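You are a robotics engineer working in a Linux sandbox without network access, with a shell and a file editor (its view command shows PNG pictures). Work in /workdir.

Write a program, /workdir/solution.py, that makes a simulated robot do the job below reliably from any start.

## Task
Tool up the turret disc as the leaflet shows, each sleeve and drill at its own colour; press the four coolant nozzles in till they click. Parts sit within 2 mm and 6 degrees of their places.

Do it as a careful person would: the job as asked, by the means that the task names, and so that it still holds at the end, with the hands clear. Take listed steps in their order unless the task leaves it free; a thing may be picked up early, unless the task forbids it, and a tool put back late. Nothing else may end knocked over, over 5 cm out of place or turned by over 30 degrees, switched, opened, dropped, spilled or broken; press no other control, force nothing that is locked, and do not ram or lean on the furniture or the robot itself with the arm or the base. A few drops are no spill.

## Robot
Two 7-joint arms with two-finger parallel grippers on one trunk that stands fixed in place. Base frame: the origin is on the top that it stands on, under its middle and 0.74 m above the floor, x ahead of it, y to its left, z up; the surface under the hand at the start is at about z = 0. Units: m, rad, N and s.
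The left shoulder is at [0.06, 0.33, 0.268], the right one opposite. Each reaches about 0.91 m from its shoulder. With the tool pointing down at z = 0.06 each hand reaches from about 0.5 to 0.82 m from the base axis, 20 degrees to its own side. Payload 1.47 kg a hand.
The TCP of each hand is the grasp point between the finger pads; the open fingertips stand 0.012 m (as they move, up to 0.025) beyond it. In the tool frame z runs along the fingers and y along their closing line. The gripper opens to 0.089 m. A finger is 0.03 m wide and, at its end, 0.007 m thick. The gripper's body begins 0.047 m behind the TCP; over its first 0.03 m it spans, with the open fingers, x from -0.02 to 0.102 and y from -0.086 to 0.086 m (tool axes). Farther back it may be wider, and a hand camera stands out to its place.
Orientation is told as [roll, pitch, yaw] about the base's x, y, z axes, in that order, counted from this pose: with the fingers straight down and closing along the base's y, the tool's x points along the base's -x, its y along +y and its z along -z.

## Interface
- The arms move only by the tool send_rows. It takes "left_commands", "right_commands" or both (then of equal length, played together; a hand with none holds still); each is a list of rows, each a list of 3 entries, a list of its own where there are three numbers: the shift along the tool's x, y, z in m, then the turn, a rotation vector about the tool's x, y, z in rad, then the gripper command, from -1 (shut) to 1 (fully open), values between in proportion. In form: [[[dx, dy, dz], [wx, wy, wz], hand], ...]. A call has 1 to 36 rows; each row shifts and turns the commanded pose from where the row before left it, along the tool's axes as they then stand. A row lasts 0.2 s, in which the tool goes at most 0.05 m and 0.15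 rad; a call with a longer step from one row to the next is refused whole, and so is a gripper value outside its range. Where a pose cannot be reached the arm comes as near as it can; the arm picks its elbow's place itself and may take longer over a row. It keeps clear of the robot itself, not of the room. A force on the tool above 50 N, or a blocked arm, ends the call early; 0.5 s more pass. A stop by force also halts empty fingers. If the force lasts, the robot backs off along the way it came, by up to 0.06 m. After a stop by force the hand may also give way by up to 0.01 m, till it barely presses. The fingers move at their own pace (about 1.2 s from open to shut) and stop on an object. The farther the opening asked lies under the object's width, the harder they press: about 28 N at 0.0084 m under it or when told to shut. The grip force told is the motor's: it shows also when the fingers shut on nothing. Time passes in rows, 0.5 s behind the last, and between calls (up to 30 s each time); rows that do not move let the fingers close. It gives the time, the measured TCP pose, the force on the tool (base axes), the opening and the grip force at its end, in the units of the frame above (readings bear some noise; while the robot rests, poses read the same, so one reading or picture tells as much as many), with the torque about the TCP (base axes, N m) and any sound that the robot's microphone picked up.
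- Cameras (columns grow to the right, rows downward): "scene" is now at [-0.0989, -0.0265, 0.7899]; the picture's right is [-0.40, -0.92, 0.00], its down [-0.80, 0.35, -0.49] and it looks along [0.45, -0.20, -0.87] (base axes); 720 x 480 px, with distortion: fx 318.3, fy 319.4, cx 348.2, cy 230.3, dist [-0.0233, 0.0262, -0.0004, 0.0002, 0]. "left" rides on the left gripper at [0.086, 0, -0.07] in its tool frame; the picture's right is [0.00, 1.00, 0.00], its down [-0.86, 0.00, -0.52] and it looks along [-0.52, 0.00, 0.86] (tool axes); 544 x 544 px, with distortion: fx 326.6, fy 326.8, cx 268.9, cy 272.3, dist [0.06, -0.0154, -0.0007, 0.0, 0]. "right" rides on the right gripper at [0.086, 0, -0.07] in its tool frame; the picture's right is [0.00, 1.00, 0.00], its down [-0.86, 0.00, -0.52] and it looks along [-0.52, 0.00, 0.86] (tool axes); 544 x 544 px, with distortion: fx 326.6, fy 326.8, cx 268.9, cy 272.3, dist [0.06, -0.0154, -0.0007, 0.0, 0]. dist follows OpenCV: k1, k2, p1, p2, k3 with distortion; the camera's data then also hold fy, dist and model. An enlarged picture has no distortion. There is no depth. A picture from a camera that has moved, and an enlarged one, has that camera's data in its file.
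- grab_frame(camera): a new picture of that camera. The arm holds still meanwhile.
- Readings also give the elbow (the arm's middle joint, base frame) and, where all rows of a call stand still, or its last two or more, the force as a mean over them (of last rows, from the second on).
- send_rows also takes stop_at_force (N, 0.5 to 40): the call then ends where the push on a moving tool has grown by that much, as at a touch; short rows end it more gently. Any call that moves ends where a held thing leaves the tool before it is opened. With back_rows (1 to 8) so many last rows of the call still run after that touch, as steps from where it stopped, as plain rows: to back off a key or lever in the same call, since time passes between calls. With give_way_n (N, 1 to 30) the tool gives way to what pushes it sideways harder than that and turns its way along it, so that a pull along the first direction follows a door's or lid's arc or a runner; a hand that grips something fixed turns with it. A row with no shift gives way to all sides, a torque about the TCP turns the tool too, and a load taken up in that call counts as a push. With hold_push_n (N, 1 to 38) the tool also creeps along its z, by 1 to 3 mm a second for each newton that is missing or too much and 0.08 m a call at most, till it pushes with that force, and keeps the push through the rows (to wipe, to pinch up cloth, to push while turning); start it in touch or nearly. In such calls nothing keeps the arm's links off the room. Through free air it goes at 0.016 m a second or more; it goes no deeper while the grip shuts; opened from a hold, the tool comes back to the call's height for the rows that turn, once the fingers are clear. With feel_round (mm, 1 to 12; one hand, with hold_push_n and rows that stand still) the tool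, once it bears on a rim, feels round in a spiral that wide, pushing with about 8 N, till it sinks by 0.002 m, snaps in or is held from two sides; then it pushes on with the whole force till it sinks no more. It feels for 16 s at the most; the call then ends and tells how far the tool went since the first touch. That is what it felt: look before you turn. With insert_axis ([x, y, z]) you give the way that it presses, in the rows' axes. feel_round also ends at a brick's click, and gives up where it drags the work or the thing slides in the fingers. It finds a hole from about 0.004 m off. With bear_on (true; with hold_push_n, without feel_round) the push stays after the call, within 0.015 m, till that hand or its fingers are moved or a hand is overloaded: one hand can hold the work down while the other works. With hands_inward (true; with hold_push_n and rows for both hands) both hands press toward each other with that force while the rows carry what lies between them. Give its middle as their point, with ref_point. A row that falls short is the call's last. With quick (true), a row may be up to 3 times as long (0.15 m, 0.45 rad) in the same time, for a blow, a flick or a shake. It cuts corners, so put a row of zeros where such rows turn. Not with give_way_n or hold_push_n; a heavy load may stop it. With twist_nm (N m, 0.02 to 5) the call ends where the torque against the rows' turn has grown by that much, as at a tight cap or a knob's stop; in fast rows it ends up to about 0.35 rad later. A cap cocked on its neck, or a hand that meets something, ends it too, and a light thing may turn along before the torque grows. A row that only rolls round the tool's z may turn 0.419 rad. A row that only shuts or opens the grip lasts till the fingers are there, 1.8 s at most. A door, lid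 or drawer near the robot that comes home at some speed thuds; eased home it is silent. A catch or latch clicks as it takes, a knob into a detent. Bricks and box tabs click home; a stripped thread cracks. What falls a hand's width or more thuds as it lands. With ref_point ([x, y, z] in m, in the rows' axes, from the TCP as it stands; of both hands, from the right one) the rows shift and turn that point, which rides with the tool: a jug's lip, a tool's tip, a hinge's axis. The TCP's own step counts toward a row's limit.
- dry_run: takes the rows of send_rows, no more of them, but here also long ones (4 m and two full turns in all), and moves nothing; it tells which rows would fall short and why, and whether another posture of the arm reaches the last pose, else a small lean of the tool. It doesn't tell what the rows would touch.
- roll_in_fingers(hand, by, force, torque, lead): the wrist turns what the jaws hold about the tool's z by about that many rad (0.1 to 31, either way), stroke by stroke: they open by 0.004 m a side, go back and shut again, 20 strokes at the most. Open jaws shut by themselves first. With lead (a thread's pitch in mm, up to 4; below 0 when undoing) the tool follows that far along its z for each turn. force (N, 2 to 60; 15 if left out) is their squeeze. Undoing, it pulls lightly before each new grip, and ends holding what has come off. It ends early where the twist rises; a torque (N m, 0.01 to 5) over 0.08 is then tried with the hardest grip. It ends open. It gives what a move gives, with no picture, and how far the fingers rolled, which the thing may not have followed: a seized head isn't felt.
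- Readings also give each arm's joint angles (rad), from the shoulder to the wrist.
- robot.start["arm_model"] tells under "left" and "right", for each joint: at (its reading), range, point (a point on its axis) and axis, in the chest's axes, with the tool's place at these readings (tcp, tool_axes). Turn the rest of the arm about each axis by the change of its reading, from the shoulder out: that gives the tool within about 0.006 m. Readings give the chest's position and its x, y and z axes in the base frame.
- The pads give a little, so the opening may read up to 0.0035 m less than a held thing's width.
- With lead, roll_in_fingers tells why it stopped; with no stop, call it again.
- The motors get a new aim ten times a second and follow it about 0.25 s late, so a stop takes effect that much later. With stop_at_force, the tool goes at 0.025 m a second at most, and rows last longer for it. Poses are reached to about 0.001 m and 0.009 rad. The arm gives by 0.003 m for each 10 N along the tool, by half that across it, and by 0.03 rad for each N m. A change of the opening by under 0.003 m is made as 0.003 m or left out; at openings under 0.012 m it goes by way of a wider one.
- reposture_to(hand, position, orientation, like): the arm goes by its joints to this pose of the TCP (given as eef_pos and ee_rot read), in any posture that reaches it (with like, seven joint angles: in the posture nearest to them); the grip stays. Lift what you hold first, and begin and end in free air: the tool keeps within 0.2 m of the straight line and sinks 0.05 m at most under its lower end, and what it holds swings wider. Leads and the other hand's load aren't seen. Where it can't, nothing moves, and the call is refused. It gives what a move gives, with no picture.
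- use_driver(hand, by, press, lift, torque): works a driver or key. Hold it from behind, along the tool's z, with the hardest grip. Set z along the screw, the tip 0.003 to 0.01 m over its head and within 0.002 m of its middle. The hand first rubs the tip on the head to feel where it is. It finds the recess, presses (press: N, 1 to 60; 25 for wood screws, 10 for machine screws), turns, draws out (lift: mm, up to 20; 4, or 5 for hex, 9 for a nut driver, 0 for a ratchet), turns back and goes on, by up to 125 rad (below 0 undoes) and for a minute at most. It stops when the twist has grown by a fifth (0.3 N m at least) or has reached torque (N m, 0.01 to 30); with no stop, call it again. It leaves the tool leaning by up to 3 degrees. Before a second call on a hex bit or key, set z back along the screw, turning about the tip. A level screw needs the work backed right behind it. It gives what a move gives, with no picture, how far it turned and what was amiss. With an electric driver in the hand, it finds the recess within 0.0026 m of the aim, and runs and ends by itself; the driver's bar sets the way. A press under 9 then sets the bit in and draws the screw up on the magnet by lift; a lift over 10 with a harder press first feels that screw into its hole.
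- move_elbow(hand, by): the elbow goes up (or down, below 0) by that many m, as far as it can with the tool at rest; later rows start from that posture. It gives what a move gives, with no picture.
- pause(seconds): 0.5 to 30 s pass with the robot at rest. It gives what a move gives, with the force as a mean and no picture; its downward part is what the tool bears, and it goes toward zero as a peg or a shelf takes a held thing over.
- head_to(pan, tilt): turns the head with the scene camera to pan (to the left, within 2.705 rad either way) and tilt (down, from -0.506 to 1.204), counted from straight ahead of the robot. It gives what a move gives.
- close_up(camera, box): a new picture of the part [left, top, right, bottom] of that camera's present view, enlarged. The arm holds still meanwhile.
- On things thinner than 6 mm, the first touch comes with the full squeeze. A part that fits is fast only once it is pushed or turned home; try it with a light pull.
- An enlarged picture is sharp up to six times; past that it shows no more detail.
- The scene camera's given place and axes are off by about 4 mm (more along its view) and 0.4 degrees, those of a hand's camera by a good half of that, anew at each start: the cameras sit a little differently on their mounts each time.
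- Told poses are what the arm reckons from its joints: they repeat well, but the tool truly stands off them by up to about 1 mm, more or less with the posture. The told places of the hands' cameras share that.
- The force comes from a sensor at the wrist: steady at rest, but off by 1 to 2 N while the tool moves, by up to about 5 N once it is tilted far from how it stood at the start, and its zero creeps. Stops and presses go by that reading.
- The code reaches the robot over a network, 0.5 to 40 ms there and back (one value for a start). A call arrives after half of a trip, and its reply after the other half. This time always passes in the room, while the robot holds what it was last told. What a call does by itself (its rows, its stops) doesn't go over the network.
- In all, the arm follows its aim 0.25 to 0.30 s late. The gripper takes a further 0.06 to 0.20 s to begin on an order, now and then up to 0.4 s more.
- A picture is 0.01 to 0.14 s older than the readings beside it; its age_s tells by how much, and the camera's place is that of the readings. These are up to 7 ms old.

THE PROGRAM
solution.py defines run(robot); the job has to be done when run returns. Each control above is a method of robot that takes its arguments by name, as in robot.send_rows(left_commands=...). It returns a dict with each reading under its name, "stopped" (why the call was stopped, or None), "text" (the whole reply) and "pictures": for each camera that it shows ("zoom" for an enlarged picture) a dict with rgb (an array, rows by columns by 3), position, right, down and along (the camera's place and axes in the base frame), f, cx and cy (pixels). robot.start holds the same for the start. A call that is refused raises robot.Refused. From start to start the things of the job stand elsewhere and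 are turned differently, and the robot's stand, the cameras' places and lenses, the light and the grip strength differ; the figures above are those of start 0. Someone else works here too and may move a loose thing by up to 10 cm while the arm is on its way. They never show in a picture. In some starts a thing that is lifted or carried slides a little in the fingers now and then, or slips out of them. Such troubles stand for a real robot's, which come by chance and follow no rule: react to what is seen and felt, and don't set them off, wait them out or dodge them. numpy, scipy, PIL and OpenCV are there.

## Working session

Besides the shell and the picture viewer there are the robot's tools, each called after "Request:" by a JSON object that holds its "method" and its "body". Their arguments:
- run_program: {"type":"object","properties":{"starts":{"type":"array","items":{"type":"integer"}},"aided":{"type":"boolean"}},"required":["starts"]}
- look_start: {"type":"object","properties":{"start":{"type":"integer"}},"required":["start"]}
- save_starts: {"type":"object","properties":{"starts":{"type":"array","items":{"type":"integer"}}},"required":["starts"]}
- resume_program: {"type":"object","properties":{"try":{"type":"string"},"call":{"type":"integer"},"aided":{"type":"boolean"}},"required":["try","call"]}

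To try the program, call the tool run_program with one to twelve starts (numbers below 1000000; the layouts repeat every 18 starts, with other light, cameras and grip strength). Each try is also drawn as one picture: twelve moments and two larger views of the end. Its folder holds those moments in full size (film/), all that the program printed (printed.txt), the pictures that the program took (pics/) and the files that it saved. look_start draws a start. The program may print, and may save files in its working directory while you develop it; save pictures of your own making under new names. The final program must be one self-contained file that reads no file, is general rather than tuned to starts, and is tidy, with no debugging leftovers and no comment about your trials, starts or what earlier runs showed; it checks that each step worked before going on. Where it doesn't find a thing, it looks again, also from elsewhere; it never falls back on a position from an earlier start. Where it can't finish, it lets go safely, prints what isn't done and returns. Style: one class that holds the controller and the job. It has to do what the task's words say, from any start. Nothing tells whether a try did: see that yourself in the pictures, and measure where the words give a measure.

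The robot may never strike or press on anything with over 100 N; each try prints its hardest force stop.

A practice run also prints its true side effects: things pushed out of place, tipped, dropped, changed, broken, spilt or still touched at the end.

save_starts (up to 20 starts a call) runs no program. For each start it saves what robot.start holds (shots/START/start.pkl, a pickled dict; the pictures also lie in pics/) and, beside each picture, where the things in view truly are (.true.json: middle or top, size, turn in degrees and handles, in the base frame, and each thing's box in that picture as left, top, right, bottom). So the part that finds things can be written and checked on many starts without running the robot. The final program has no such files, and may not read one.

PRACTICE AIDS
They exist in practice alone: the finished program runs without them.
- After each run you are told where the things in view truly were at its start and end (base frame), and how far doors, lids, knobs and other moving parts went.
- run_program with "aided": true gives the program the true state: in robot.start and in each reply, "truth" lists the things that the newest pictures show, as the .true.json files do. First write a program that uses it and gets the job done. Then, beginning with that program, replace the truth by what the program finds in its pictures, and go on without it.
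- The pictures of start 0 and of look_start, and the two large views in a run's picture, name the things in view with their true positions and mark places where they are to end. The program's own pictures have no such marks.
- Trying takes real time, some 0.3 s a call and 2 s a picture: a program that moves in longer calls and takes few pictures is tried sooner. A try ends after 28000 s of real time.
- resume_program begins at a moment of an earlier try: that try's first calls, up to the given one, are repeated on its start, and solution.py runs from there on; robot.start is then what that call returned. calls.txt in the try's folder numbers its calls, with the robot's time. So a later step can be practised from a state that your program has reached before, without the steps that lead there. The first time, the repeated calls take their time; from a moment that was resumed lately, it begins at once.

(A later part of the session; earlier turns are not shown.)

Request:
{"method": "run_program", "body": {"starts": [0,2,4,5]}}

```text
start 0: the program ran to its end; ended at 682 s after 529 calls; force stops 2, the hardest at 50 N; side effects: none; picture: runs/020_start0/film.png
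truly, at the start (base frame, m): black roughing holder middle [0.303, -0.418, 0.035], turned -84.0 degrees; silver finishing holder middle [0.172, -0.054, 0.035], turned 97.0 degrees; gold threading holder middle [0.295, -0.039, 0.035], turned 97.0 degrees; orange blanking stopper middle [0.425, -0.388, 0.036], turned -84.0 degrees; boring holder middle [0.236, -0.062, 0.041], turned 97.0 degrees; boring holder middle [0.359, -0.046, 0.041], turned 97.0 degrees; boring holder middle [0.24, -0.412, 0.041], turned -84.0 degrees; boring holder middle [0.363, -0.398, 0.041], turned -84.0 degrees; green reducing sleeve middle [0.204, -0.543, 0.023], turned -87.0 degrees; machine reamer middle [0.224, 0.071, 0.063], turned -73.0 degrees; red reducing sleeve middle [0.26, -0.54, 0.023], turned -87.0 degrees; spotting drill middle [0.277, 0.088, 0.049], turned -73.0 degrees; yellow reducing sleeve middle [0.316, -0.536, 0.023], turned -87.0 degrees; core drill middle [0.331, 0.104, 0.054], turned -73.0 degrees; blue reducing sleeve middle [0.148, -0.546, 0.023], turned -87.0 degrees; stub drill middle [0.384, 0.121, 0.059], turned -73.0 degrees
truly, at the end (base frame, m): black roughing holder middle [0.242, -0.22, 0.065], turned 180.0 degrees; silver finishing holder middle [0.35, -0.332, 0.065], turned -90.0 degrees; gold threading holder middle [0.35, -0.11, 0.065], turned 90.0 degrees; orange blanking stopper middle [0.442, -0.22, 0.066], turned -90.0 degrees; boring holder middle [0.283, -0.153, 0.071], turned 135.0 degrees; boring holder middle [0.283, -0.287, 0.071], turned -135.0 degrees; boring holder middle [0.417, -0.287, 0.071], turned -45.0 degrees; boring holder middle [0.417, -0.153, 0.071], turned 45.0 degrees; green reducing sleeve middle [0.414, -0.155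, 0.101], turned -16.0 degrees; machine reamer middle [0.414, -0.155, 0.137], turned -105.0 degrees; red reducing sleeve middle [0.286, -0.285, 0.101], turned -15.0 degrees; spotting drill middle [0.286, -0.285, 0.123], turned -135.0 degrees; yellow reducing sleeve middle [0.286, -0.155, 0.101], turned -16.0 degrees; core drill middle [0.285, -0.155, 0.128], turned -104.0 degrees; blue reducing sleeve middle [0.416, -0.285, 0.101], turned 15.0 degrees; stub drill middle [0.416, -0.285, 0.133], turned -104.0 degrees
Not done: the green drill does not sit right

start 2: the program ran to its end; ended at 204 s after 153 calls; force stops 0; side effects: turret nozzle8 is still touched; picture: runs/020_start2/film.png
truly, at the start (base frame, m): black roughing holder middle [0.241, -0.395, 0.035], turned -115.0 degrees; silver finishing holder middle [0.162, 0.049, 0.035], turned 83.0 degrees; gold threading holder middle [0.285, 0.033, 0.035], turned 83.0 degrees; orange blanking stopper middle [0.359, -0.434, 0.036], turned -115.0 degrees; boring holder middle [0.222, 0.025, 0.041], turned 83.0 degrees; boring holder middle [0.345, 0.011, 0.041], turned 83.0 degrees; boring holder middle [0.19, -0.356, 0.041], turned -115.0 degrees; boring holder middle [0.302, -0.41, 0.041], turned -115.0 degrees; green reducing sleeve middle [0.377, -0.597, 0.023], turned -92.0 degrees; machine reamer middle [0.388, 0.139, 0.063], turned -90.0 degrees; red reducing sleeve middle [0.433, -0.599, 0.023], turned -92.0 degrees; spotting drill middle [0.444, 0.139, 0.049], turned -90.0 degrees; yellow reducing sleeve middle [0.489, -0.6, 0.023], turned -92.0 degrees; core drill middle [0.5, 0.139, 0.054], turned -90.0 degrees; blue reducing sleeve middle [0.321, -0.596, 0.023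], turned -92.0 degrees; stub drill middle [0.556, 0.139, 0.059], turned -90.0 degrees
truly, at the end (base frame, m): black roughing holder middle [0.241, -0.395, 0.035], turned -115.0 degrees; silver finishing holder middle [0.162, 0.049, 0.035], turned 83.0 degrees; gold threading holder middle [0.285, 0.033, 0.035], turned 83.0 degrees; orange blanking stopper middle [0.359, -0.434, 0.036], turned -115.0 degrees; boring holder middle [0.222, 0.025, 0.041], turned 83.0 degrees; boring holder middle [0.345, 0.011, 0.041], turned 83.0 degrees; boring holder middle [0.19, -0.356, 0.041], turned -115.0 degrees; boring holder middle [0.302, -0.41, 0.041], turned -115.0 degrees; green reducing sleeve middle [0.377, -0.597, 0.023], turned -92.0 degrees; machine reamer middle [0.388, 0.139, 0.063], turned -90.0 degrees; red reducing sleeve middle [0.433, -0.599, 0.023], turned -92.0 degrees; spotting drill middle [0.444, 0.139, 0.049], turned -90.0 degrees; yellow reducing sleeve middle [0.489, -0.6, 0.023], turned -92.0 degrees; core drill middle [0.5, 0.139, 0.054], turned -90.0 degrees; blue reducing sleeve middle [0.321, -0.596, 0.023], turned -92.0 degrees; stub drill middle [0.556, 0.139, 0.059], turned -90.0 degrees
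Not done: the nozzle does not go in

start 4: the program ran to its end; ended at 199 s after 154 calls; force stops 0; side effects: turret nozzle8 is still touched; picture: runs/020_start4/film.png
truly, at the start (base frame, m): black roughing holder middle [0.243, -0.447, 0.035], turned -71.0 degrees; gold threading holder middle [0.34, 0.014, 0.035], turned 98.0 degrees; orange blanking stopper middle [0.355, -0.392, 0.036], turned -71.0 degrees; boring holder middle [0.403, 0.008, 0.041], turned 98.0 degrees; boring holder middle [0.18, -0.455, 0.041], turned -71.0 degrees; boring holder middle [0.297, -0.415, 0.041], turned -71.0 degrees; green reducing sleeve middle [0.342, -0.585, 0.023], turned -81.0 degrees; machine reamer middle [0.401, 0.112, 0.063], turned -81.0 degrees; red reducing sleeve middle [0.397, -0.576, 0.023], turned -81.0 degrees; spotting drill middle [0.456, 0.12, 0.049], turned -81.0 degrees; yellow reducing sleeve middle [0.453, -0.568, 0.023], turned -81.0 degrees; core drill middle [0.512, 0.129, 0.054], turned -81.0 degrees; blue reducing sleeve middle [0.287, -0.593, 0.023], turned -81.0 degrees; stub drill middle [0.567, 0.138, 0.059], turned -81.0 degrees; coolant nozzle middle [0.294, -0.642, 0.038], turned -81.0 degrees; coolant nozzle middle [0.35, -0.634, 0.038], turned -81.0 degrees
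truly, at the end (base frame, m): black roughing holder middle [0.243, -0.447, 0.035], turned -71.0 degrees; gold threading holder middle [0.34, 0.014, 0.035], turned 98.0 degrees; orange blanking stopper middle [0.355, -0.392, 0.036], turned -71.0 degrees; boring holder middle [0.403, 0.008, 0.041], turned 98.0 degrees; boring holder middle [0.18, -0.455, 0.041], turned -71.0 degrees; boring holder middle [0.297, -0.415, 0.041], turned -71.0 degrees; green reducing sleeve middle [0.342, -0.585, 0.023], turned -81.0 degrees; machine reamer middle [0.401, 0.112, 0.063], turned -81.0 degrees; red reducing sleeve middle [0.397, -0.576, 0.023], turned -81.0 degrees; spotting drill middle [0.456, 0.12, 0.049], turned -81.0 degrees; yellow reducing sleeve middle [0.453, -0.568, 0.023], turned -81.0 degrees; core drill middle [0.512, 0.129, 0.054], turned -81.0 degrees; stub drill middle [0.567, 0.138, 0.059], turned -81.0 degrees; coolant nozzle middle [0.312, -0.258, 0.088], turned -15.0 degrees; coolant nozzle middle [0.312, -0.183, 0.088], turned -15.0 degrees; coolant nozzle middle [0.387, -0.258, 0.147], turned -15.0 degrees
Not done: the nozzle does not go in

start 5: the program ran to its end; ended at 702 s after 533 calls; force stops 0; side effects: none; picture: runs/020_start5/film.png
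truly, at the start (base frame, m): black roughing holder middle [0.263, -0.448, 0.035], turned -101.0 degrees; silver finishing holder middle [0.241, 0.001, 0.035], turned 77.0 degrees; gold threading holder middle [0.361, -0.029, 0.035], turned 77.0 degrees; orange blanking stopper middle [0.388, -0.456, 0.036], turned -101.0 degrees; boring holder middle [0.297, -0.029, 0.041], turned 77.0 degrees; boring holder middle [0.418, -0.058, 0.041], turned 77.0 degrees; boring holder middle [0.205, -0.424, 0.041], turned -101.0 degrees; boring holder middle [0.327, -0.447, 0.041], turned -101.0 degrees; green reducing sleeve middle [0.409, -0.582, 0.023], turned -102.0 degrees; red reducing sleeve middle [0.464, -0.595, 0.023], turned -102.0 degrees; yellow reducing sleeve middle [0.519, -0.607, 0.023], turned -102.0 degrees; blue reducing sleeve middle [0.355, -0.57, 0.023], turned -102.0 degrees; stub drill middle [0.328, 0.15, 0.059], turned -77.0 degrees; coolant nozzle middle [0.344, -0.619, 0.038], turned -102.0 degrees; coolant nozzle middle [0.399, -0.631, 0.038], turned -102.0 degrees; coolant nozzle middle [0.453, -0.643, 0.038], turned -102.0 degrees
truly, at the end (base frame, m): black roughing holder middle [0.242, -0.22, 0.065], turned -180.0 degrees; silver finishing holder middle [0.35, -0.332, 0.065], turned -90.0 degrees; gold threading holder middle [0.35, -0.11, 0.065], turned 90.0 degrees; orange blanking stopper middle [0.442, -0.22, 0.066], turned -80.0 degrees; boring holder middle [0.283, -0.153, 0.071], turned 134.0 degrees; boring holder middle [0.283, -0.287, 0.071], turned -135.0 degrees; boring holder middle [0.417, -0.287, 0.071], turned -45.0 degrees; boring holder middle [0.417, -0.153, 0.071], turned 46.0 degrees; green reducing sleeve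 middle [0.415, -0.156, 0.101], turned -46.0 degrees; machine reamer middle [0.415, -0.156, 0.137], turned -132.0 degrees; red reducing sleeve middle [0.285, -0.285, 0.101], turned -76.0 degrees; spotting drill middle [0.286, -0.285, 0.123], turned -135.0 degrees; yellow reducing sleeve middle [0.285, -0.155, 0.101], turned -45.0 degrees; core drill middle [0.285, -0.156, 0.128], turned -105.0 degrees; blue reducing sleeve middle [0.415, -0.285, 0.101], turned -45.0 degrees; stub drill middle [0.415, -0.286, 0.133], turned -135.0 degrees
Not done: the green drill does not sit right
```

```bash
cd /workdir && wc -l job.py dev.py && cat job.py
```

```text
 1165 job.py
   58 dev.py
 1223 total
"""Tools up the turret disc as the leaflet shows.

The hand cameras find the disc, the carriers and the racks by colour, and measure them by
fitting their edges.  Each part is then picked, measured in the fingers, set into its
hole under a force guard, and looked at once more where it sits.
"""
import itertools
from types import SimpleNamespace as Record

import cv2
import numpy as np
from numpy.linalg import inv as inverse
from scipy.optimize import least_squares, linear_sum_assignment
from scipy.spatial import ConvexHull
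from scipy.spatial.transform import Rotation

PI = np.pi
HANDS = ("left", "right")
OPEN = 0.089
DOWN = np.diag([-1.0, 1.0, -1.0])

# The leaflet: stations count anticlockwise from the arrow.
HOLDER_STATIONS = {"stopper": 5, "gold holder": 7, "silver holder": 3, "black holder": 1}
COLOUR_STATIONS = {"red": 2, "yellow": 8, "blue": 4, "green": 6}

# The kit, in metres.
DISC_TOP, HUB_TOP, STATION_CIRCLE, NOZZLE_CIRCLE = 0.070, 0.078, 0.092, 0.053
CARRIER_TOP, RACK_TOP, BLOCK_TOP = 0.040, 0.028, 0.034
CARRIER_SLOTS = (-0.093, -0.031, 0.031, 0.093)
RACK_SLOTS = (-0.084, -0.028, 0.028, 0.084)
SLEEVE_ROW, NOZZLE_ROW = -0.024, 0.026
BORE_FLOOR, BORE_TOP, FLANGE = 0.012, 0.036, 0.010
DRILL_FOOT, DRILL_BAND = 0.008, (0.038, 0.048)
DRILLS = {"green": (0.007, 0.110), "red": (0.005, 0.082), "yellow": (0.008, 0.092), "blue": (0.006, 0.102)}
SLEEVES = ("blue", "green", "red", "yellow")
CARRIERS = {"gold carrier": ("boring holder", "gold holder", "boring holder", "silver holder"),
            "orange carrier": ("boring holder", "black holder", "boring holder", "stopper")}
BIT_ENDS = {"black holder": 0.052, "gold holder": 0.056, "silver holder": 0.060}
PAINT = {"table": (160, 160, 150), "steel": (150, 148, 145), "hub": (80, 82, 84), "hole": (35, 35, 33),
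         "carrier": (52, 72, 102), "wood": (165, 122, 68), "paper": (175, 170, 160), "print": (95, 92, 86),
         "red": (180, 55, 50), "yellow": (205, 160, 40), "blue": (52, 85, 160), "green": (52, 130, 75),
         "boring holder": (95, 93, 92), "black holder": (55, 54, 54), "gold holder": (215, 175, 55),
         "silver holder": (195, 190, 185), "stopper": (210, 90, 38)}


class Trouble(Exception):
    """A step did not work out."""


class Dropped(Trouble):
    """The part has left the fingers."""


# ---------------------------------------------------------------- geometry

def frame(position=(0, 0, 0), axes=np.eye(3)):
    pose = np.eye(4)
    pose[:3, :3], pose[:3, 3] = axes, position
    return pose


def nudge(step):
    """The pose of a shift and a rotation vector."""
    return frame(step[:3], Rotation.from_rotvec(step[3:]).as_matrix())


def step_of(pose):
    return np.r_[pose[:3, 3], Rotation.from_matrix(pose[:3, :3]).as_rotvec()]


def upright(x=0.0, y=0.0, z=0.0, yaw=0.0):
    return nudge([x, y, z, 0, 0, yaw])


def raised(pose, height):
    return upright(z=height) @ pose


def tool_axes(yaw, tilt):
    return Rotation.from_euler("yz", [tilt, yaw]).as_matrix() @ DOWN


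def moved(pose, points):
    return np.asarray(points) @ pose[:3, :3].T + pose[:3, 3]


def yaw_of(pose):
    return np.arctan2(-pose[0, 1], pose[1, 1])


def wrapped(angle):
    return (angle + PI) % (2 * PI) - PI


def polygon(radius, count, centre=(0, 0)):
    angles = (np.arange(count) + 0.5) * 2 * PI / count
    return np.c_[np.cos(angles), np.sin(angles)] * radius + centre


def rectangle(x0, x1, y0, y1):
    return np.array([(x0, y0), (x1, y0), (x1, y1), (x0, y1)])


def level(outline, z):
    return np.c_[outline, np.full(len(outline), z)]


def prism(outline, z0, z1):
    return np.vstack([level(outline, z0), level(outline, z1)])


def line_edge(a, b, pitch=0.0015):
    """Points along an edge, each with its direction."""
    a, b = np.array(a, float), np.array(b, float)
    length = np.linalg.norm(b - a)
    count = max(1, int(length / pitch))
    points = a + (b - a) * ((np.arange(count) + 0.5) / count)[:, None]
    return np.c_[points, np.tile((b - a) / length, (count, 1))]


def loop_edge(outline, z, pitch=0.0015):
    corners = level(outline, z)
    return np.vstack([line_edge(a, b, pitch) for a, b in zip(corners, np.roll(corners, -1, 0))])


def ring_edge(radius, z, centre=(0, 0), pitch=0.0015):
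    unit = polygon(1.0, max(16, int(2 * PI * radius / pitch)))
    return np.c_[level(unit * radius + centre, z), level(unit[:, ::-1] * (-1, 1), 0)]


def ring_edges(*rings, pitch=0.0015):
    return [ring_edge(radius, z, pitch=pitch) for radius, z in rings]


def hole_edge(radius, z, centre=(0, 0), chamfer=0.0012):
    return np.vstack([ring_edge(radius + chamfer, z, centre), ring_edge(radius, z - chamfer, centre)])


def make_shape(solids=(), edges=(), turned=(), **facts):
    """A body of convex solids and of turned sections (radius and height at either end)."""
    solids = list(solids) + [np.vstack([level(polygon(r0, 16), z0), level(polygon(r1, 16), z1)])
                             for r0, z0, r1, z1 in turned]
    planes = [np.unique(ConvexHull(solid).equations.round(6), axis=0) for solid in solids]
    return Record(corners=np.vstack(solids), planes=planes, turned=turned,
                  edges=np.vstack(edges) if len(edges) else np.zeros((0, 6)), **facts)


def station_pose(number, circle=STATION_CIRCLE, z=DISC_TOP):
    return upright(yaw=(number - 1) * PI / 4) @ upright(circle, 0, z)


def part_shapes():
    """The parts, each with its origin where it rests on its axis and with x outward.

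    stem and top: how far it reaches under and over the origin; sunk: how deep it goes into
    its seat; width: where it is gripped; tips: the height of the fingertips on it; hold: the
    length that they then cover; keyed: whether its turn matters.
    """
    body = np.array([(-0.02, -0.023), (0.018, -0.023), (0.026, -0.015), (0.026, 0.015), (0.018, 0.023),
                     (-0.02, 0.023)])
    shank = (0.01, -0.034, 0.01, 0)
    shapes = {
        "nozzle": make_shape(
            turned=[(0.004, -0.007, 0.004, 0), (0.0075, 0, 0.0075, 0.013), (0.0056, 0.014, 0.0022, 0.026)],
            edges=ring_edges((0.004, -0.0062), (0.0075, 0.0003), (0.0075, 0.0129), (0.0065, 0.014), (0.0022, 0.026),
                             (0.0012, 0.026), pitch=0.001),
            stem=0.007, top=0.026, sunk=0.007, width=0.015, tips=0.002, hold=0.011, keyed=False),
        "stopper": make_shape(
            turned=[(0.01, -0.022, 0.01, 0), (0.017, 0, 0.017, 0.0125), (0.017, 0.0125, 0.0155, 0.014)],
            edges=ring_edges((0.01, -0.0205), (0.017, 0.0004), (0.017, 0.0125), (0.0155, 0.014)),
            stem=0.022, top=0.014, sunk=0.022, width=0.034, tips=0.002, hold=0.011, keyed=False),
        "boring holder": make_shape(
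            solids=[prism(body, 0, BORE_FLOOR)], turned=[shank, (0.0195, BORE_FLOOR, 0.0195, BORE_TOP)],
            edges=[loop_edge(body, 0.0002), loop_edge(body, BORE_FLOOR - 0.0001), hole_edge(0.01275, BORE_TOP)]
            + ring_edges((0.01, -0.033), (0.0195, BORE_TOP - 0.0005), (0.019, BORE_TOP)),
            stem=0.034, top=BORE_TOP, sunk=0.034, width=0.039, tips=0.015, hold=0.021, keyed=True)}
    for name, end in BIT_ENDS.items():
        shapes[name] = make_shape(
            solids=[prism(body, 0, 0.024), prism(rectangle(0.026, end, -0.009, 0.009), 0.003, 0.02)], turned=[shank],
            edges=[loop_edge(body, 0.0003), loop_edge(body, 0.0238), ring_edge(0.01, -0.033)]
            + [line_edge((*corner, 0), (*corner, 0.024)) for corner in body]
            + [ring_edge(radius, 0.0257, (x, 0)) for x in (-0.006, 0.012) for radius in (0.0045, 0.0022)],
            stem=0.034, top=0.0257, sunk=0.034, width=0.046, tips=0.004, hold=0.02, keyed=True)
    for colour, (radius, length) in DRILLS.items():
        shapes[colour + " sleeve"] = make_shape(
            turned=[(0.0125, -0.021, 0.0125, 0), (0.017, 0, 0.017, FLANGE)],
            edges=ring_edges((0.0125, -0.02), (0.017, 0.0004), (0.017, FLANGE - 0.0005), (0.0165, FLANGE))
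            + [hole_edge(radius + 0.00025, FLANGE)],
            stem=0.021, top=FLANGE, sunk=0.021, width=0.034, tips=0.0015, hold=0.008, keyed=False)
        shapes[colour + " drill"] = make_shape(
            solids=[prism(polygon(radius, 12), 0.05, length)], turned=[(radius, 0, radius, 0.05)],
            edges=ring_edges(*[(radius, z) for z in (0.0008, *DRILL_BAND)], pitch=0.0005),
            stem=0.0, top=length, sunk=BORE_TOP + FLANGE - BORE_FLOOR, width=2 * radius, tips=length - 0.034,
            hold=0.032, keyed=False)
    return shapes


def fixture_shapes():
    def slab(half_x, half_y, top):
        outline = rectangle(-half_x, half_x, -half_y, half_y)
        return make_shape([prism(outline, 0, top)], [loop_edge(outline, top, 0.002)], top=top, half=(half_x, half_y))

    rim, hub = polygon(0.12 / np.cos(PI / 8), 8), polygon(0.0714 / np.cos(PI / 8), 8)
    edges = [loop_edge(rim, DISC_TOP, 0.003), loop_edge(hub, DISC_TOP, 0.002), loop_edge(hub, HUB_TOP - 0.0012, 0.002),
             loop_edge(0.983 * hub, HUB_TOP, 0.002)]
    edges += [hole_edge(0.0102, DISC_TOP, station_pose(n)[:2, 3]) for n in range(1, 9)]
    for number in COLOUR_STATIONS.values():
        centre = station_pose(number, NOZZLE_CIRCLE)[:2, 3]
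        edges += [ring_edge(0.013, HUB_TOP, centre), hole_edge(0.0042, HUB_TOP, centre)]
    stand = [(x, y, z) for x in (-0.21, 0.21) for y, z in ((-0.097, 0), (0.097, 0), (0.053, 0.265), (0.058, 0.265))]
    shapes = {name: slab(0.04, 0.13, CARRIER_TOP) for name in CARRIERS}
    shapes.update(
        disc=make_shape([prism(rim, 0, DISC_TOP), prism(hub, DISC_TOP, HUB_TOP - 0.0013)], edges, top=HUB_TOP, half=(0.1, 0.1)),
        rack=slab(0.05, 0.115, RACK_TOP), block=slab(0.035, 0.115, BLOCK_TOP), leaflet=make_shape([np.array(stand)]))
    return shapes


def fingertip(opening):
    """How far the fingertips stand beyond the TCP; they swing on links."""
    return np.sqrt(0.055 ** 2 - (opening / 2 - 0.009) ** 2) - 0.030


def gripper_boxes(opening):
    """The gripper as boxes (x0, x1, y0, y1, z0, z1) in the tool frame."""
    tip, pad = fingertip(opening), opening / 2
    finger = [(-0.015, 0.015, pad, pad + 0.007, tip - 0.012, tip),
              (-0.0155, 0.0155, pad, pad + 0.013, tip - 0.040, tip - 0.012),
              (-0.015, 0.015, pad - 0.003, pad + 0.022, tip - 0.055, tip - 0.040),
              (-0.010, 0.010, pad - 0.005, pad + 0.043, tip - 0.090, tip - 0.055)]
    return finger + [(x0, x1, -y1, -y0, z0, z1) for x0, x1, y0, y1, z0, z1 in finger] + [
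        (-0.028, 0.028, -0.051, 0.051, -0.08, -0.045), (-0.056, 0.04, -0.051, 0.051, -0.19, -0.08),
        (0.072, 0.12, -0.02, 0.02, -0.11, -0.058)]


def box_planes(box):
    return np.c_[np.repeat(np.eye(3), 2, 0) * np.tile([-1, 1], 3)[:, None], np.array(box) * np.tile([1, -1], 3)]


def box_points(box, pitch):
    spans = [np.linspace(a, b, int(np.ceil((b - a) / pitch)) + 1) for a, b in np.reshape(box, (3, 2))]
    return np.array(list(itertools.product(*spans)))


def colour_features(rgb):
    """Brightness and two colour differences in logarithms, so that a cast is only an offset."""
    logs = np.log(np.asarray(rgb, np.float32) + 12)
    return (logs @ np.array([[0.2, 1, 0.5], [0.2, -1, 0.5], [0.2, 0, -1]])).astype(np.float32)


def sample(image, uv):
    uv = np.asarray(uv, np.float32)
    flat = uv.reshape(-1, uv.shape[-2], 2)
    values = cv2.remap(image, flat[..., 0], flat[..., 1], cv2.INTER_LINEAR, borderMode=cv2.BORDER_REPLICATE)
    return values.reshape(*uv.shape[:-1], -1)


def project(view, points):
    local = moved(inverse(view.eye), points)
    return local[..., :2] / np.maximum(local[..., 2:], 1e-3) * view.f + view.centre


class TurretJob:
    """The controller of both arms and the job they do."""

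    def __init__(self, robot):
        self.robot = robot
        self.readings = dict(robot.start)
        self.shapes = {**part_shapes(), **fixture_shapes()}
        self.fixtures, self.parts = {}, []
        self.todo = self.steps()
        self.held = self.in_hand = None
        self.hand = "right"
        self.opening = {hand: OPEN for hand in HANDS}
        self.aim = {hand: self.tool(hand) for hand in HANDS}
        self.calibrated = set()
        self.clicked = False
        self.mount, self.shoulder = {}, {}
        chest = frame(robot.start["chest position"], np.transpose(robot.start["chest axes"]))
        for hand in HANDS:
            picture = robot.start["pictures"][hand]
            axes = Rotation.from_matrix(np.transpose([picture[k] for k in ("right", "down", "along")])).as_matrix()
            self.mount[hand] = inverse(self.tool(hand)) @ frame(picture["position"], axes)
            self.shoulder[hand] = moved(chest, robot.start["arm_model"][hand]["point"][0])
        self.lens = {hand: robot.start["pictures"][hand] for hand in HANDS}
        column = make_shape(turned=[(0.07, 0, 0.055, 0.35)])
        self.columns = [Record(shape=column, pose=upright(*place[:2]))
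                        for place in (chest[:3, 3], *self.shoulder.values())]

    def note(self, *words):
        pass

    # ------------------------------------------------------------ moving

    def tool(self, hand=None):
        hand = hand or self.hand
        axes = Rotation.from_euler("xyz", self.readings[hand + "_ee_rot"]).as_matrix() @ DOWN
        return frame(self.readings[hand + "_eef_pos"], axes)

    def force(self):
        return np.array(self.readings[self.hand + "_force"])

    def width(self):
        return self.readings[self.hand + "_gripper_width"]

    def rows_through(self, poses):
        grip = float(2 * self.opening[self.hand] / OPEN - 1)
        poses = [self.aim[self.hand], *poses]
        steps = [step_of(inverse(a) @ b).tolist() for a, b in zip(poses, poses[1:])]
        return {self.hand + "_commands": [[step[:3], step[3:], grip] for step in steps]}

    def send(self, poses, loaded=False, **options):
        """Plays rows through the poses and keeps track of the commanded pose; gives why they ended early."""
        for first in range(0, len(poses), 36):
            chunk = poses[first:first + 36]
            self.readings = self.robot.send_rows(**self.rows_through(chunk), **options)
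            stopped = self.readings["stopped"] or ("out of reach" if "out of reach" in self.readings["text"] else None)
            miss = step_of(inverse(chunk[-1]) @ self.tool())
            miss[:3] *= 1 if stopped or np.linalg.norm(miss[:3]) > 0.0015 else 0.5
            miss[3:] *= 1 if np.linalg.norm(miss[3:]) > 0.03 else 0.1
            self.aim[self.hand] = chunk[-1] if loaded and not stopped else chunk[-1] @ nudge(miss)
            self.clicked |= "snap" in str(self.readings.get("heard")) or "click" in str(self.readings.get("heard"))
            if stopped:
                return stopped
        return None

    def stay(self, rows=1, **options):
        return self.send([self.aim[self.hand]] * rows, **options)

    @staticmethod
    def straight(start, goal, pitch=0.03):
< truncated lines 335-890 >
...oved(pose, (0, 0, -0.2)) - self.shoulder[self.hand])[:2])
        stretch = max(self.stretch(pose), self.stretch(raised(pose, 0.07)))
        if stretch > 0.646 or wrist < 0.15 or abs(twist - PI) > PI - 0.15:
            return np.inf
        return (max(stretch - 0.62, 0) * 60 + max(0.2 - wrist, 0) * 30 + max(abs(twist - PI) - 2.4, 0)
                + max(0.24 - distance, 0) * 15 * max(np.cos(twist), 0))

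    def options(self, part, seat):
        """Ways to take the part and to set it on its seat, the best first: (grasp, turn on the seat)."""
        def cost(pose):
            strain = self.strain(pose)
            if strain == np.inf:
                return strain
            room = self.clearance([pose, raised(pose, 0.02)], points, [part])
            above = self.clearance([raised(pose, 0.05), raised(pose, 0.08)], points, [part])
            return np.inf if min(room, above) < 0.0012 else strain + 0.002 / room + 0.004 / above

        points = self.outline(self.jaw_gap(part))
        turns = (0, PI) if part.name in BIT_ENDS else np.arange(12) * PI / 6
        for tilts in ((0,), (0.2, -0.2), (0.4, -0.4)):
            found = []
            for tilt in tilts:
                grasps = [self.grasp(part, turn, tilt) for turn in turns]
                takes = [cost(part.pose @ grasp) for grasp in grasps]
                puts = [cost(seat @ grasp) for grasp in grasps]
                for i, j in itertools.product(range(len(turns)), repeat=2):
                    if (i == j or not part.shape.keyed) and takes[i] + puts[j] < np.inf:
                        twist = self.polar(part.pose @ grasps[i])[3]
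                        swing = abs(twist - self.polar(seat @ grasps[j])[3]) + abs(twist - self.polar_now()[3])
                        askew = 0.3 * abs(np.sin(turns[i])) * part.shape.keyed
                        found.append((takes[i] + puts[j] + 0.05 * swing + askew, grasps[i], turns[j] - turns[i]))
            found.sort(key=lambda option: option[0])
            yield from [option[1:] for option in found[:4]]

    @staticmethod
    def hover_height(part):
        """How far over its grasp the hand stands to look at a part, and lifts it."""
        return max(0.06, part.shape.sunk + part.shape.hold + 0.012)

    def plan(self, part, seat):
        """A grasp and a turn on the seat that the working hand can reach all the way."""
        for grasp, turn in self.options(part, seat):
            take, put = part.pose @ grasp, seat @ upright(yaw=turn) @ grasp
            over_take, over_put = (raised(pose, self.hover_height(part)) for pose in (take, put))
            there = next(self.routes(self.polar_now(), self.polar(over_take), self.outline(self.jaw_gap(part))), None)
            carried = self.outline(part.shape.width, part, inverse(grasp))
            back = next(self.routes(self.polar(over_take), self.polar(over_put), carried, [part]), None)
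            if there and back:
                poses = there + [take, over_take] + back + [put]
                if self.in_reach(poses, [len(there) - 1, len(there), len(there) + 1, len(poses) - 2]):
                    return grasp, turn
        return None

    def pick(self, part, grasp):
        shape = part.shape
        self.opening[self.hand] = self.jaw_gap(part)
        self.travel(raised(part.pose @ grasp, self.hover_height(part)))
        view = self.look(self.around(part.pose, 0.055, 0, shape.top))
        if not self.measure(view, part.on, inverse(part.on.pose) @ part.pose):
            raise Trouble(f"the {part.name} is not where it was")
        turn = 0.1 if shape.keyed else 1e-6
        if not self.fit_or_keep(view, [part], part.pose, (0.001, 0.001, 0, 0, 0, turn),
                                (0.0005, 0.0005, 1e-5, 1e-4, 1e-4, turn), 0.3):
            raise Trouble(f"the {part.name} is not to be seen")
        take = part.pose @ grasp
        over = raised(take, shape.top - shape.tips + 0.004)
        self.shift_to(over)
        stopped = self.send(self.straight(over, take, 0.005) + [take], stop_at_force=8)
        self.note("down", stopped, self.force(), np.round(step_of(inverse(take) @ self.tool()) * 1000, 2))
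        if stopped:
            raise Trouble(f"the fingers met something at the {part.name}")
        self.in_hand = inverse(self.tool()) @ part.pose
        self.in_hand[1, 3] = 0
        self.set_opening(0)
        self.note("shut", self.width(), self.readings[self.hand + "_finger_force"], self.force(),
                  np.round(step_of(inverse(take) @ self.tool()) * 1000, 2))
        if abs(self.width() - shape.width) > 0.005:
            raise Trouble(f"the {part.name} is not in the fingers")
        self.held, part.on = part, None
        self.follow(self.straight(take, raised(take, 0.04), 0.008) + [raised(take, self.hover_height(part))])

    def measure_held(self):
        """Measures how the part sits in the fingers; gives whether it was seen."""
        part, shape = self.held, self.held.shape
        slack = self.slack(part, self.in_hand)
        expected = part.pose = self.tool() @ self.in_hand
        view = self.look(self.around(expected, shape.width / 2 + 0.008, -shape.stem - slack, shape.top))
        turn = 0.05 if part.name == "boring holder" else 0.003
        found = []
        for slide in (0, *np.arange(0.004, slack, 0.004), -0.004):
            part.pose = raised(expected, -slide)
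            pivot = view.tool @ upright(z=fingertip(shape.width) - 0.005)
            agree = self.fit(view, [part], pivot, (0.002, 0, 0.0025, 0, 0.04, 0),
                             (0.001, 0.0005, 0.003, 0.002, 0.02, turn))
            found.append((agree - (0.05 if slide else 0), part.pose))
            if agree > 0.7:
                break
        agree, pose = max(found, key=lambda match: match[0])
        part.pose = pose if agree > 0.35 else expected
        self.note("held", round(agree, 2), np.round(step_of(inverse(expected) @ part.pose) * 1000, 1))
        self.in_hand = inverse(view.tool) @ part.pose
        return agree > 0.35

    def lower(self, goal, rim, force):
        """Lowers the tool toward a pose till it bears on something, slowly at the rim's height and at the end."""
        heights, height = [], self.aim[self.hand][2, 3] - goal[2, 3]
        while height > -0.004:
            height -= 0.002 if height < 0.008 or -0.002 < height - rim < 0.007 else 0.005
            heights.append(height)
        stopped = self.send([raised(goal, height) for height in heights], stop_at_force=force)
        self.note("lower", str(stopped)[:20], self.force(), np.round(step_of(inverse(goal) @ self.tool()) * 1000, 2))
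        self.check_hold(stopped)

    def press(self, most, enough):
        """Presses down from a touch, in steps, till there is enough or the force is at its most.

        Under load the arm gives outward as well as upward, so the aim also leans inward and
        yields to the side force that is left.
        """
        start, zero, axes = self.tool()[:3, 3], self.force(), self.aim[self.hand][:3, :3]
        bearing = self.polar(self.tool())[0]
        lean, side = np.array([-0.4 * np.cos(bearing), -0.4 * np.sin(bearing), -1]), np.zeros(2)
        for _ in range(25):
            height = self.tool()[2, 3]
            goal = frame(np.r_[start[:2] + side, height] + lean * (height - self.aim[self.hand][2, 3] + 0.0022), axes)
            stopped = self.send([goal, goal], loaded=True)
            self.check_hold(stopped)
            push = self.force() - zero
            side += 0.00015 * push[:2] + 0.3 * (start - self.tool()[:3, 3])[:2]
            self.note("press", np.round((self.tool()[:3, 3] - start) * 1000, 1), np.round(push, 1), self.clicked)
            if stopped or push[2] > most or enough(push[2]):
                break
        relaxed = frame(self.tool()[:3, 3], axes)
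        self.send(self.straight(self.aim[self.hand], relaxed, 0.006) + [relaxed])

    def check_hold(self, stopped):
        if self.held and ("left the tool" in str(stopped) or self.width() < self.held.shape.width - 0.005):
            raise Dropped(f"the {self.held.name} slipped out of the fingers")

    def push_home(self, part, seat):
        """Presses a part that stands in its hole with the fingertips; a nozzle till it clicks."""
        opening = 0.022 if part.name == "boring holder" else 0
        axes = tool_axes(yaw_of(self.aim[self.hand]), 0)
        home = frame(moved(seat, (0, 0, part.shape.top + fingertip(opening))), axes)
        proud = max(part.pose[2, 3] - seat[2, 3], 0)
        self.opening[self.hand] = self.width()
        self.shift_to(raised(home, proud + 0.01))
        self.set_opening(opening)
        self.lower(home, proud, 3)
        self.press(42, lambda push: (self.clicked or part.name != "nozzle") and push > 12
                   and self.tool()[2, 3] < home[2, 3] + 0.001)
        self.note("pushed", self.clicked, np.round(step_of(inverse(home) @ self.tool()) * 1000, 2))
        self.shift_to(raised(home, 0.01))

    def insert(self, seat):
        """Lowers the held part into its seat as far as the grip can push it; gives how proud it stands."""
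        part = self.held
        goal = seat @ inverse(self.in_hand)

        def proud():
            return self.tool()[2, 3] - goal[2, 3]

        for _ in range(4):
            self.lower(goal, part.shape.sunk, 6)
            touch = proud()
            if touch > 0.0008:
                self.press(14, lambda push: proud() < 0.0008 or push < 2 and proud() < touch - 0.003)
            if not 0.0008 < proud() < touch - 0.003:
                break
        if proud() > (0.0045 if part.name == "nozzle" else 0.001):
            self.measure_held()
        part.pose = self.tool() @ self.in_hand
        return part.pose[2, 3] - seat[2, 3]

    def put(self, local):
        """Carries the held part to its place on the disc, sets it in and lets go."""
        part, disc = self.held, self.fixtures["disc"]
        hover = self.hover_height(part)
        self.clicked = False
        self.travel(raised(disc.pose @ local @ inverse(self.in_hand), hover))
        for _ in range(3):
            part.pose = self.tool() @ self.in_hand
            view = self.look(self.around(raised(disc.pose @ local, part.shape.sunk - part.shape.stem), 0.065))
            if not self.measure(view, disc, local):
                raise Trouble("the disc is not where it was")
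            self.measure_held()
            seat = disc.pose @ local
            self.shift_to(raised(seat @ inverse(self.in_hand), part.shape.sunk + 0.012))
            proud = self.insert(seat)
            self.note("proud", round(proud * 1000, 1))
            if proud < (0.003 if part.shape.keyed else part.shape.sunk - 0.002):
                break
            self.shift_to(raised(seat @ inverse(self.in_hand), hover), 0.01)
        else:
            raise Trouble(f"the {part.name} does not go in")
        self.held, part.on = None, disc
        self.set_opening(self.jaw_gap(part))
        return frame(self.tool()[:3, 3] - (0, 0, proud), self.aim[self.hand][:3, :3])

    def misplacement(self, part, local, viewpoint):
        """Looks at a part on the disc; gives its shift and turn from its place."""
        disc = self.fixtures["disc"]
        self.opening[self.hand] = self.jaw_gap(part)
        self.shift_to(viewpoint, 0.02)
        view = self.look(self.around(disc.pose @ local, 0.055, 0, part.shape.top))
        self.measure(view, disc, local)
        seat = disc.pose @ local
        part.pose = raised(seat, max(part.pose[2, 3] - seat[2, 3], 0))
        agree = self.fit(view, [part], part.pose, (0.001, 0.001, 0.003, 0, 0, 0),
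                         (0.0005, 0.0005, 0.003, 0.01, 0.01, 0.05 if part.shape.keyed else 1e-5))
        miss = step_of(inverse(seat) @ part.pose)
        self.note("sits", round(agree, 2), np.round(miss * 1000, 1))
        return miss if agree > 0.3 else None

    def finish(self, part, local, viewpoint):
        """Presses the part home where it needs that, and checks how it sits."""
        disc = self.fixtures["disc"]
        needs_push = part.name == "nozzle" or part.pose[2, 3] - (disc.pose @ local)[2, 3] > 0.001
        for _ in range(3):
            if needs_push:
                self.push_home(part, disc.pose @ local)
                part.pose = disc.pose @ local
            miss = self.misplacement(part, local, viewpoint)
            if miss is None:
                break
            needs_push = miss[2] > 0.0012 or np.hypot(*miss[3:5]) > 0.06 or part.name == "nozzle" and not self.clicked
            if not needs_push:
                part.pose = disc.pose @ local
                return
        raise Trouble(f"the {part.name} does not sit right")

    def mount_part(self, name, local):
        disc = self.fixtures["disc"]
        source = "rack" if name == "nozzle" or "sleeve" in name else "block" if "drill" in name else None
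        for hand in sorted(HANDS, key=lambda hand: hand != self.hand):
            self.use(hand)
            if source and not self.fixtures[source].inspected:
                self.inspect(self.fixtures[source])
            part = next(part for part in self.parts if part.name == name and part.on is not disc)
            if not part.on.inspected:
                self.inspect(part.on)
            plan = self.plan(part, disc.pose @ local)
            if plan:
                self.note("=====", name, hand, np.round(self.polar(part.pose @ plan[0]), 2),
                          np.round(self.polar(disc.pose @ local @ upright(yaw=plan[1]) @ plan[0]), 2))
                self.pick(part, plan[0])
                local = local @ upright(yaw=plan[1])
                self.finish(part, local, raised(self.put(local), self.hover_height(part)))
                return
        raise Trouble(f"neither hand reaches the {name}")

    def steps(self):
        colours = COLOUR_STATIONS.items()
        return ([("nozzle", station_pose(n, NOZZLE_CIRCLE, HUB_TOP)) for _, n in colours]
                + [(name, station_pose(n)) for name, n in HOLDER_STATIONS.items()]
                + [("boring holder", station_pose(n)) for _, n in colours]
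                + [(colour + " sleeve", station_pose(n, z=DISC_TOP + BORE_TOP)) for colour, n in colours]
                + [(colour + " drill", station_pose(n, z=DISC_TOP + BORE_FLOOR)) for colour, n in colours])

    def run(self):
        try:
            if not self.fixtures:
                self.park()
                self.survey()
            while self.todo:
                try:
                    self.mount_part(*self.todo[0])
                    self.todo.pop(0)
                except Dropped:
                    self.note("SLIP", self.held.name, self.tool()[:3, 3])
                    part, self.held = self.held, None
                    part.on, part.pose = part.home, part.home.pose @ part.slot
        except Trouble as trouble:
            print("Not done:", trouble)
            return
        self.park()


def run(robot):
    TurretJob(robot).run()
```

```bash
cd /workdir && cat dev.py lg build; ls; ls runs | tail -20
```

```text
# ================= development wrapper (not part of the final program)
import time as _time, pickle as _pickle, os as _os, traceback as _tb
class DevJob(TurretJob):
    def __init__(self, robot):
        self.logf = open("log.txt", "w"); self.nv = 0; self.t0 = _time.time()
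        np.set_printoptions(suppress=True, linewidth=200)
        super().__init__(robot)
    def note(self, *words):
        print(f"[{self.readings.get('clock', 0):.0f}s c{getattr(self.robot, 'n', 0)} v{self.nv}]", *words, file=self.logf, flush=True)
    def look(self, points=None):
        view = super().look(points); self.nv += 1; view.n = self.nv; view.k = 0
        return view
    def fit(self, view, things, pivot, span, doubt, *a, **k):
        allthings = [*self.fixtures.values(), *self.parts]
        state = dict(view={k_: v for k_, v in vars(view).items() if k_ not in ('rgb', 'image')}, things=[(t.name, t.pose) for t in allthings],
                     idx=[next(i for i, t in enumerate(allthings) if t is x) for x in things], pivot=pivot, span=span, doubt=doubt, a=a, k=k)
        r = super().fit(view, things, pivot, span, doubt, *a, **k)
        _os.makedirs("fits", exist_ok=True)
        if view.k == 0: cv2.imwrite(f"fits/{view.n:03d}.jpg", view.rgb[:, :, ::-1].astype(np.uint8), [1, 97])
        state['after'] = [t.pose for t in things]; state['r'] = r
        _pickle.dump(state, open(f"fits/{view.n:03d}_{view.k}.pkl", "wb")); view.k += 1
        return r
    def mount_part(self, *a, **k):
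        _os.makedirs("states", exist_ok=True)
        state = {k_: v for k_, v in vars(self).items() if k_ not in ('robot', 'logf', 't0')}
        state['readings'] = {k_: v for k_, v in self.readings.items() if k_ != 'pictures'}
        state['lens'] = {h: {k_: (v if k_ != 'rgb' else v[:, :1]) for k_, v in l.items()} for h, l in self.lens.items()}
        _pickle.dump(state, open(f"states/{self.robot.n:04d}.pkl", "wb"))
        return super().mount_part(*a, **k)
class _Count:
    def __init__(self, robot): self.r = robot; self.n = 0; self.start = robot.start; self.Refused = robot.Refused; self.f = open("replies.txt", "w")
    def __getattr__(self, name):
        def call(**k):
            self.n += 1; rep = getattr(self.r, name)(**k)
            extra = [l for l in rep['text'].split('\n') if not l.startswith(('left_', 'right_', 'chest', 'head', 'clock', 'left joints', 'right joints'))]
            h = 'left' if 'left_commands' in k or k.get('hand') == 'left' else 'right'
            if name not in ('close_up',):
                print(self.n, name, h, {a: (len(b) if 'commands' in a else b) for a, b in k.items()}, rep.get('clock'), rep.get(h + '_eef_pos'), rep.get(h + '_ee_rot'), 'F', rep.get(h + '_force'),
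                  'w', rep.get(h + '_gripper_width'), rep.get(h + '_finger_force'), 'j', rep.get(h + '_joint angles'), rep['stopped'], extra, file=self.f, flush=True)
            return rep
        return call
def run(robot):
    if 'arm_model' in robot.start and 'left' in robot.start['pictures']:
        job = DevJob(_Count(robot))
    else:
        path = open('/workdir/RESUME').read().strip(); state = _pickle.load(open(path, 'rb')); state.pop('shapes')
        real = robot.start; robot.start = _pickle.load(open('/workdir/shots/0/start.pkl', 'rb'))
        job = DevJob(_Count(robot)); robot.start = real
        vars(job).update(state); job.robot.n = int(path[-8:-4])
        if 'readings' not in state: job.readings = robot.pause(seconds=0.5); job.robot.n += 1
        for t in [*job.fixtures.values(), *job.parts]: t.shape = job.shapes[t.name]; U, _, W = np.linalg.svd(t.pose[:3, :3]); t.pose = frame(t.pose[:3, 3], U @ W)
    try:
        job.run()
    except Exception:
        job.note(_tb.format_exc()); print(_tb.format_exc()[-600:])
    job.note("real time", _time.time() - job.t0, "cpu", _time.process_time())
#!/bin/bash
d=$(ls -d /workdir/runs/${1:-}* | tail -1); echo $d; grep -v "spot\|colours" $d/log.txt | cut -c1-${2:-200}
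#!/bin/bash
cd /workdir
if [ "$1" = final ]; then cp job.py solution.py; else cat job.py dev.py $1 > solution.py; fi
python3 -m py_compile solution.py
RESUME
__pycache__
base.py
build
cal0.npy
dev.py
geo.py
job.py
job_v1.py
lg
m2.py
m3.py
m_disc.py
m_disc2.py
m_disc3.py
m_grip.py
m_noz.py
m_parts.py
m_rings.py
m_sl.py
mont.py
pics
runs
shots
show.py
solution.py
start0
t_survey.py
tail_x.py
v
005_start0
006_start1
006_start2
007_start0
008_start0
009_start0
010_start0
011_start0
012_start0
013_start0
014_start0
015_start0
016_start0
017_start0
018_start0
019_start0
020_start0
020_start2
020_start4
020_start5
```

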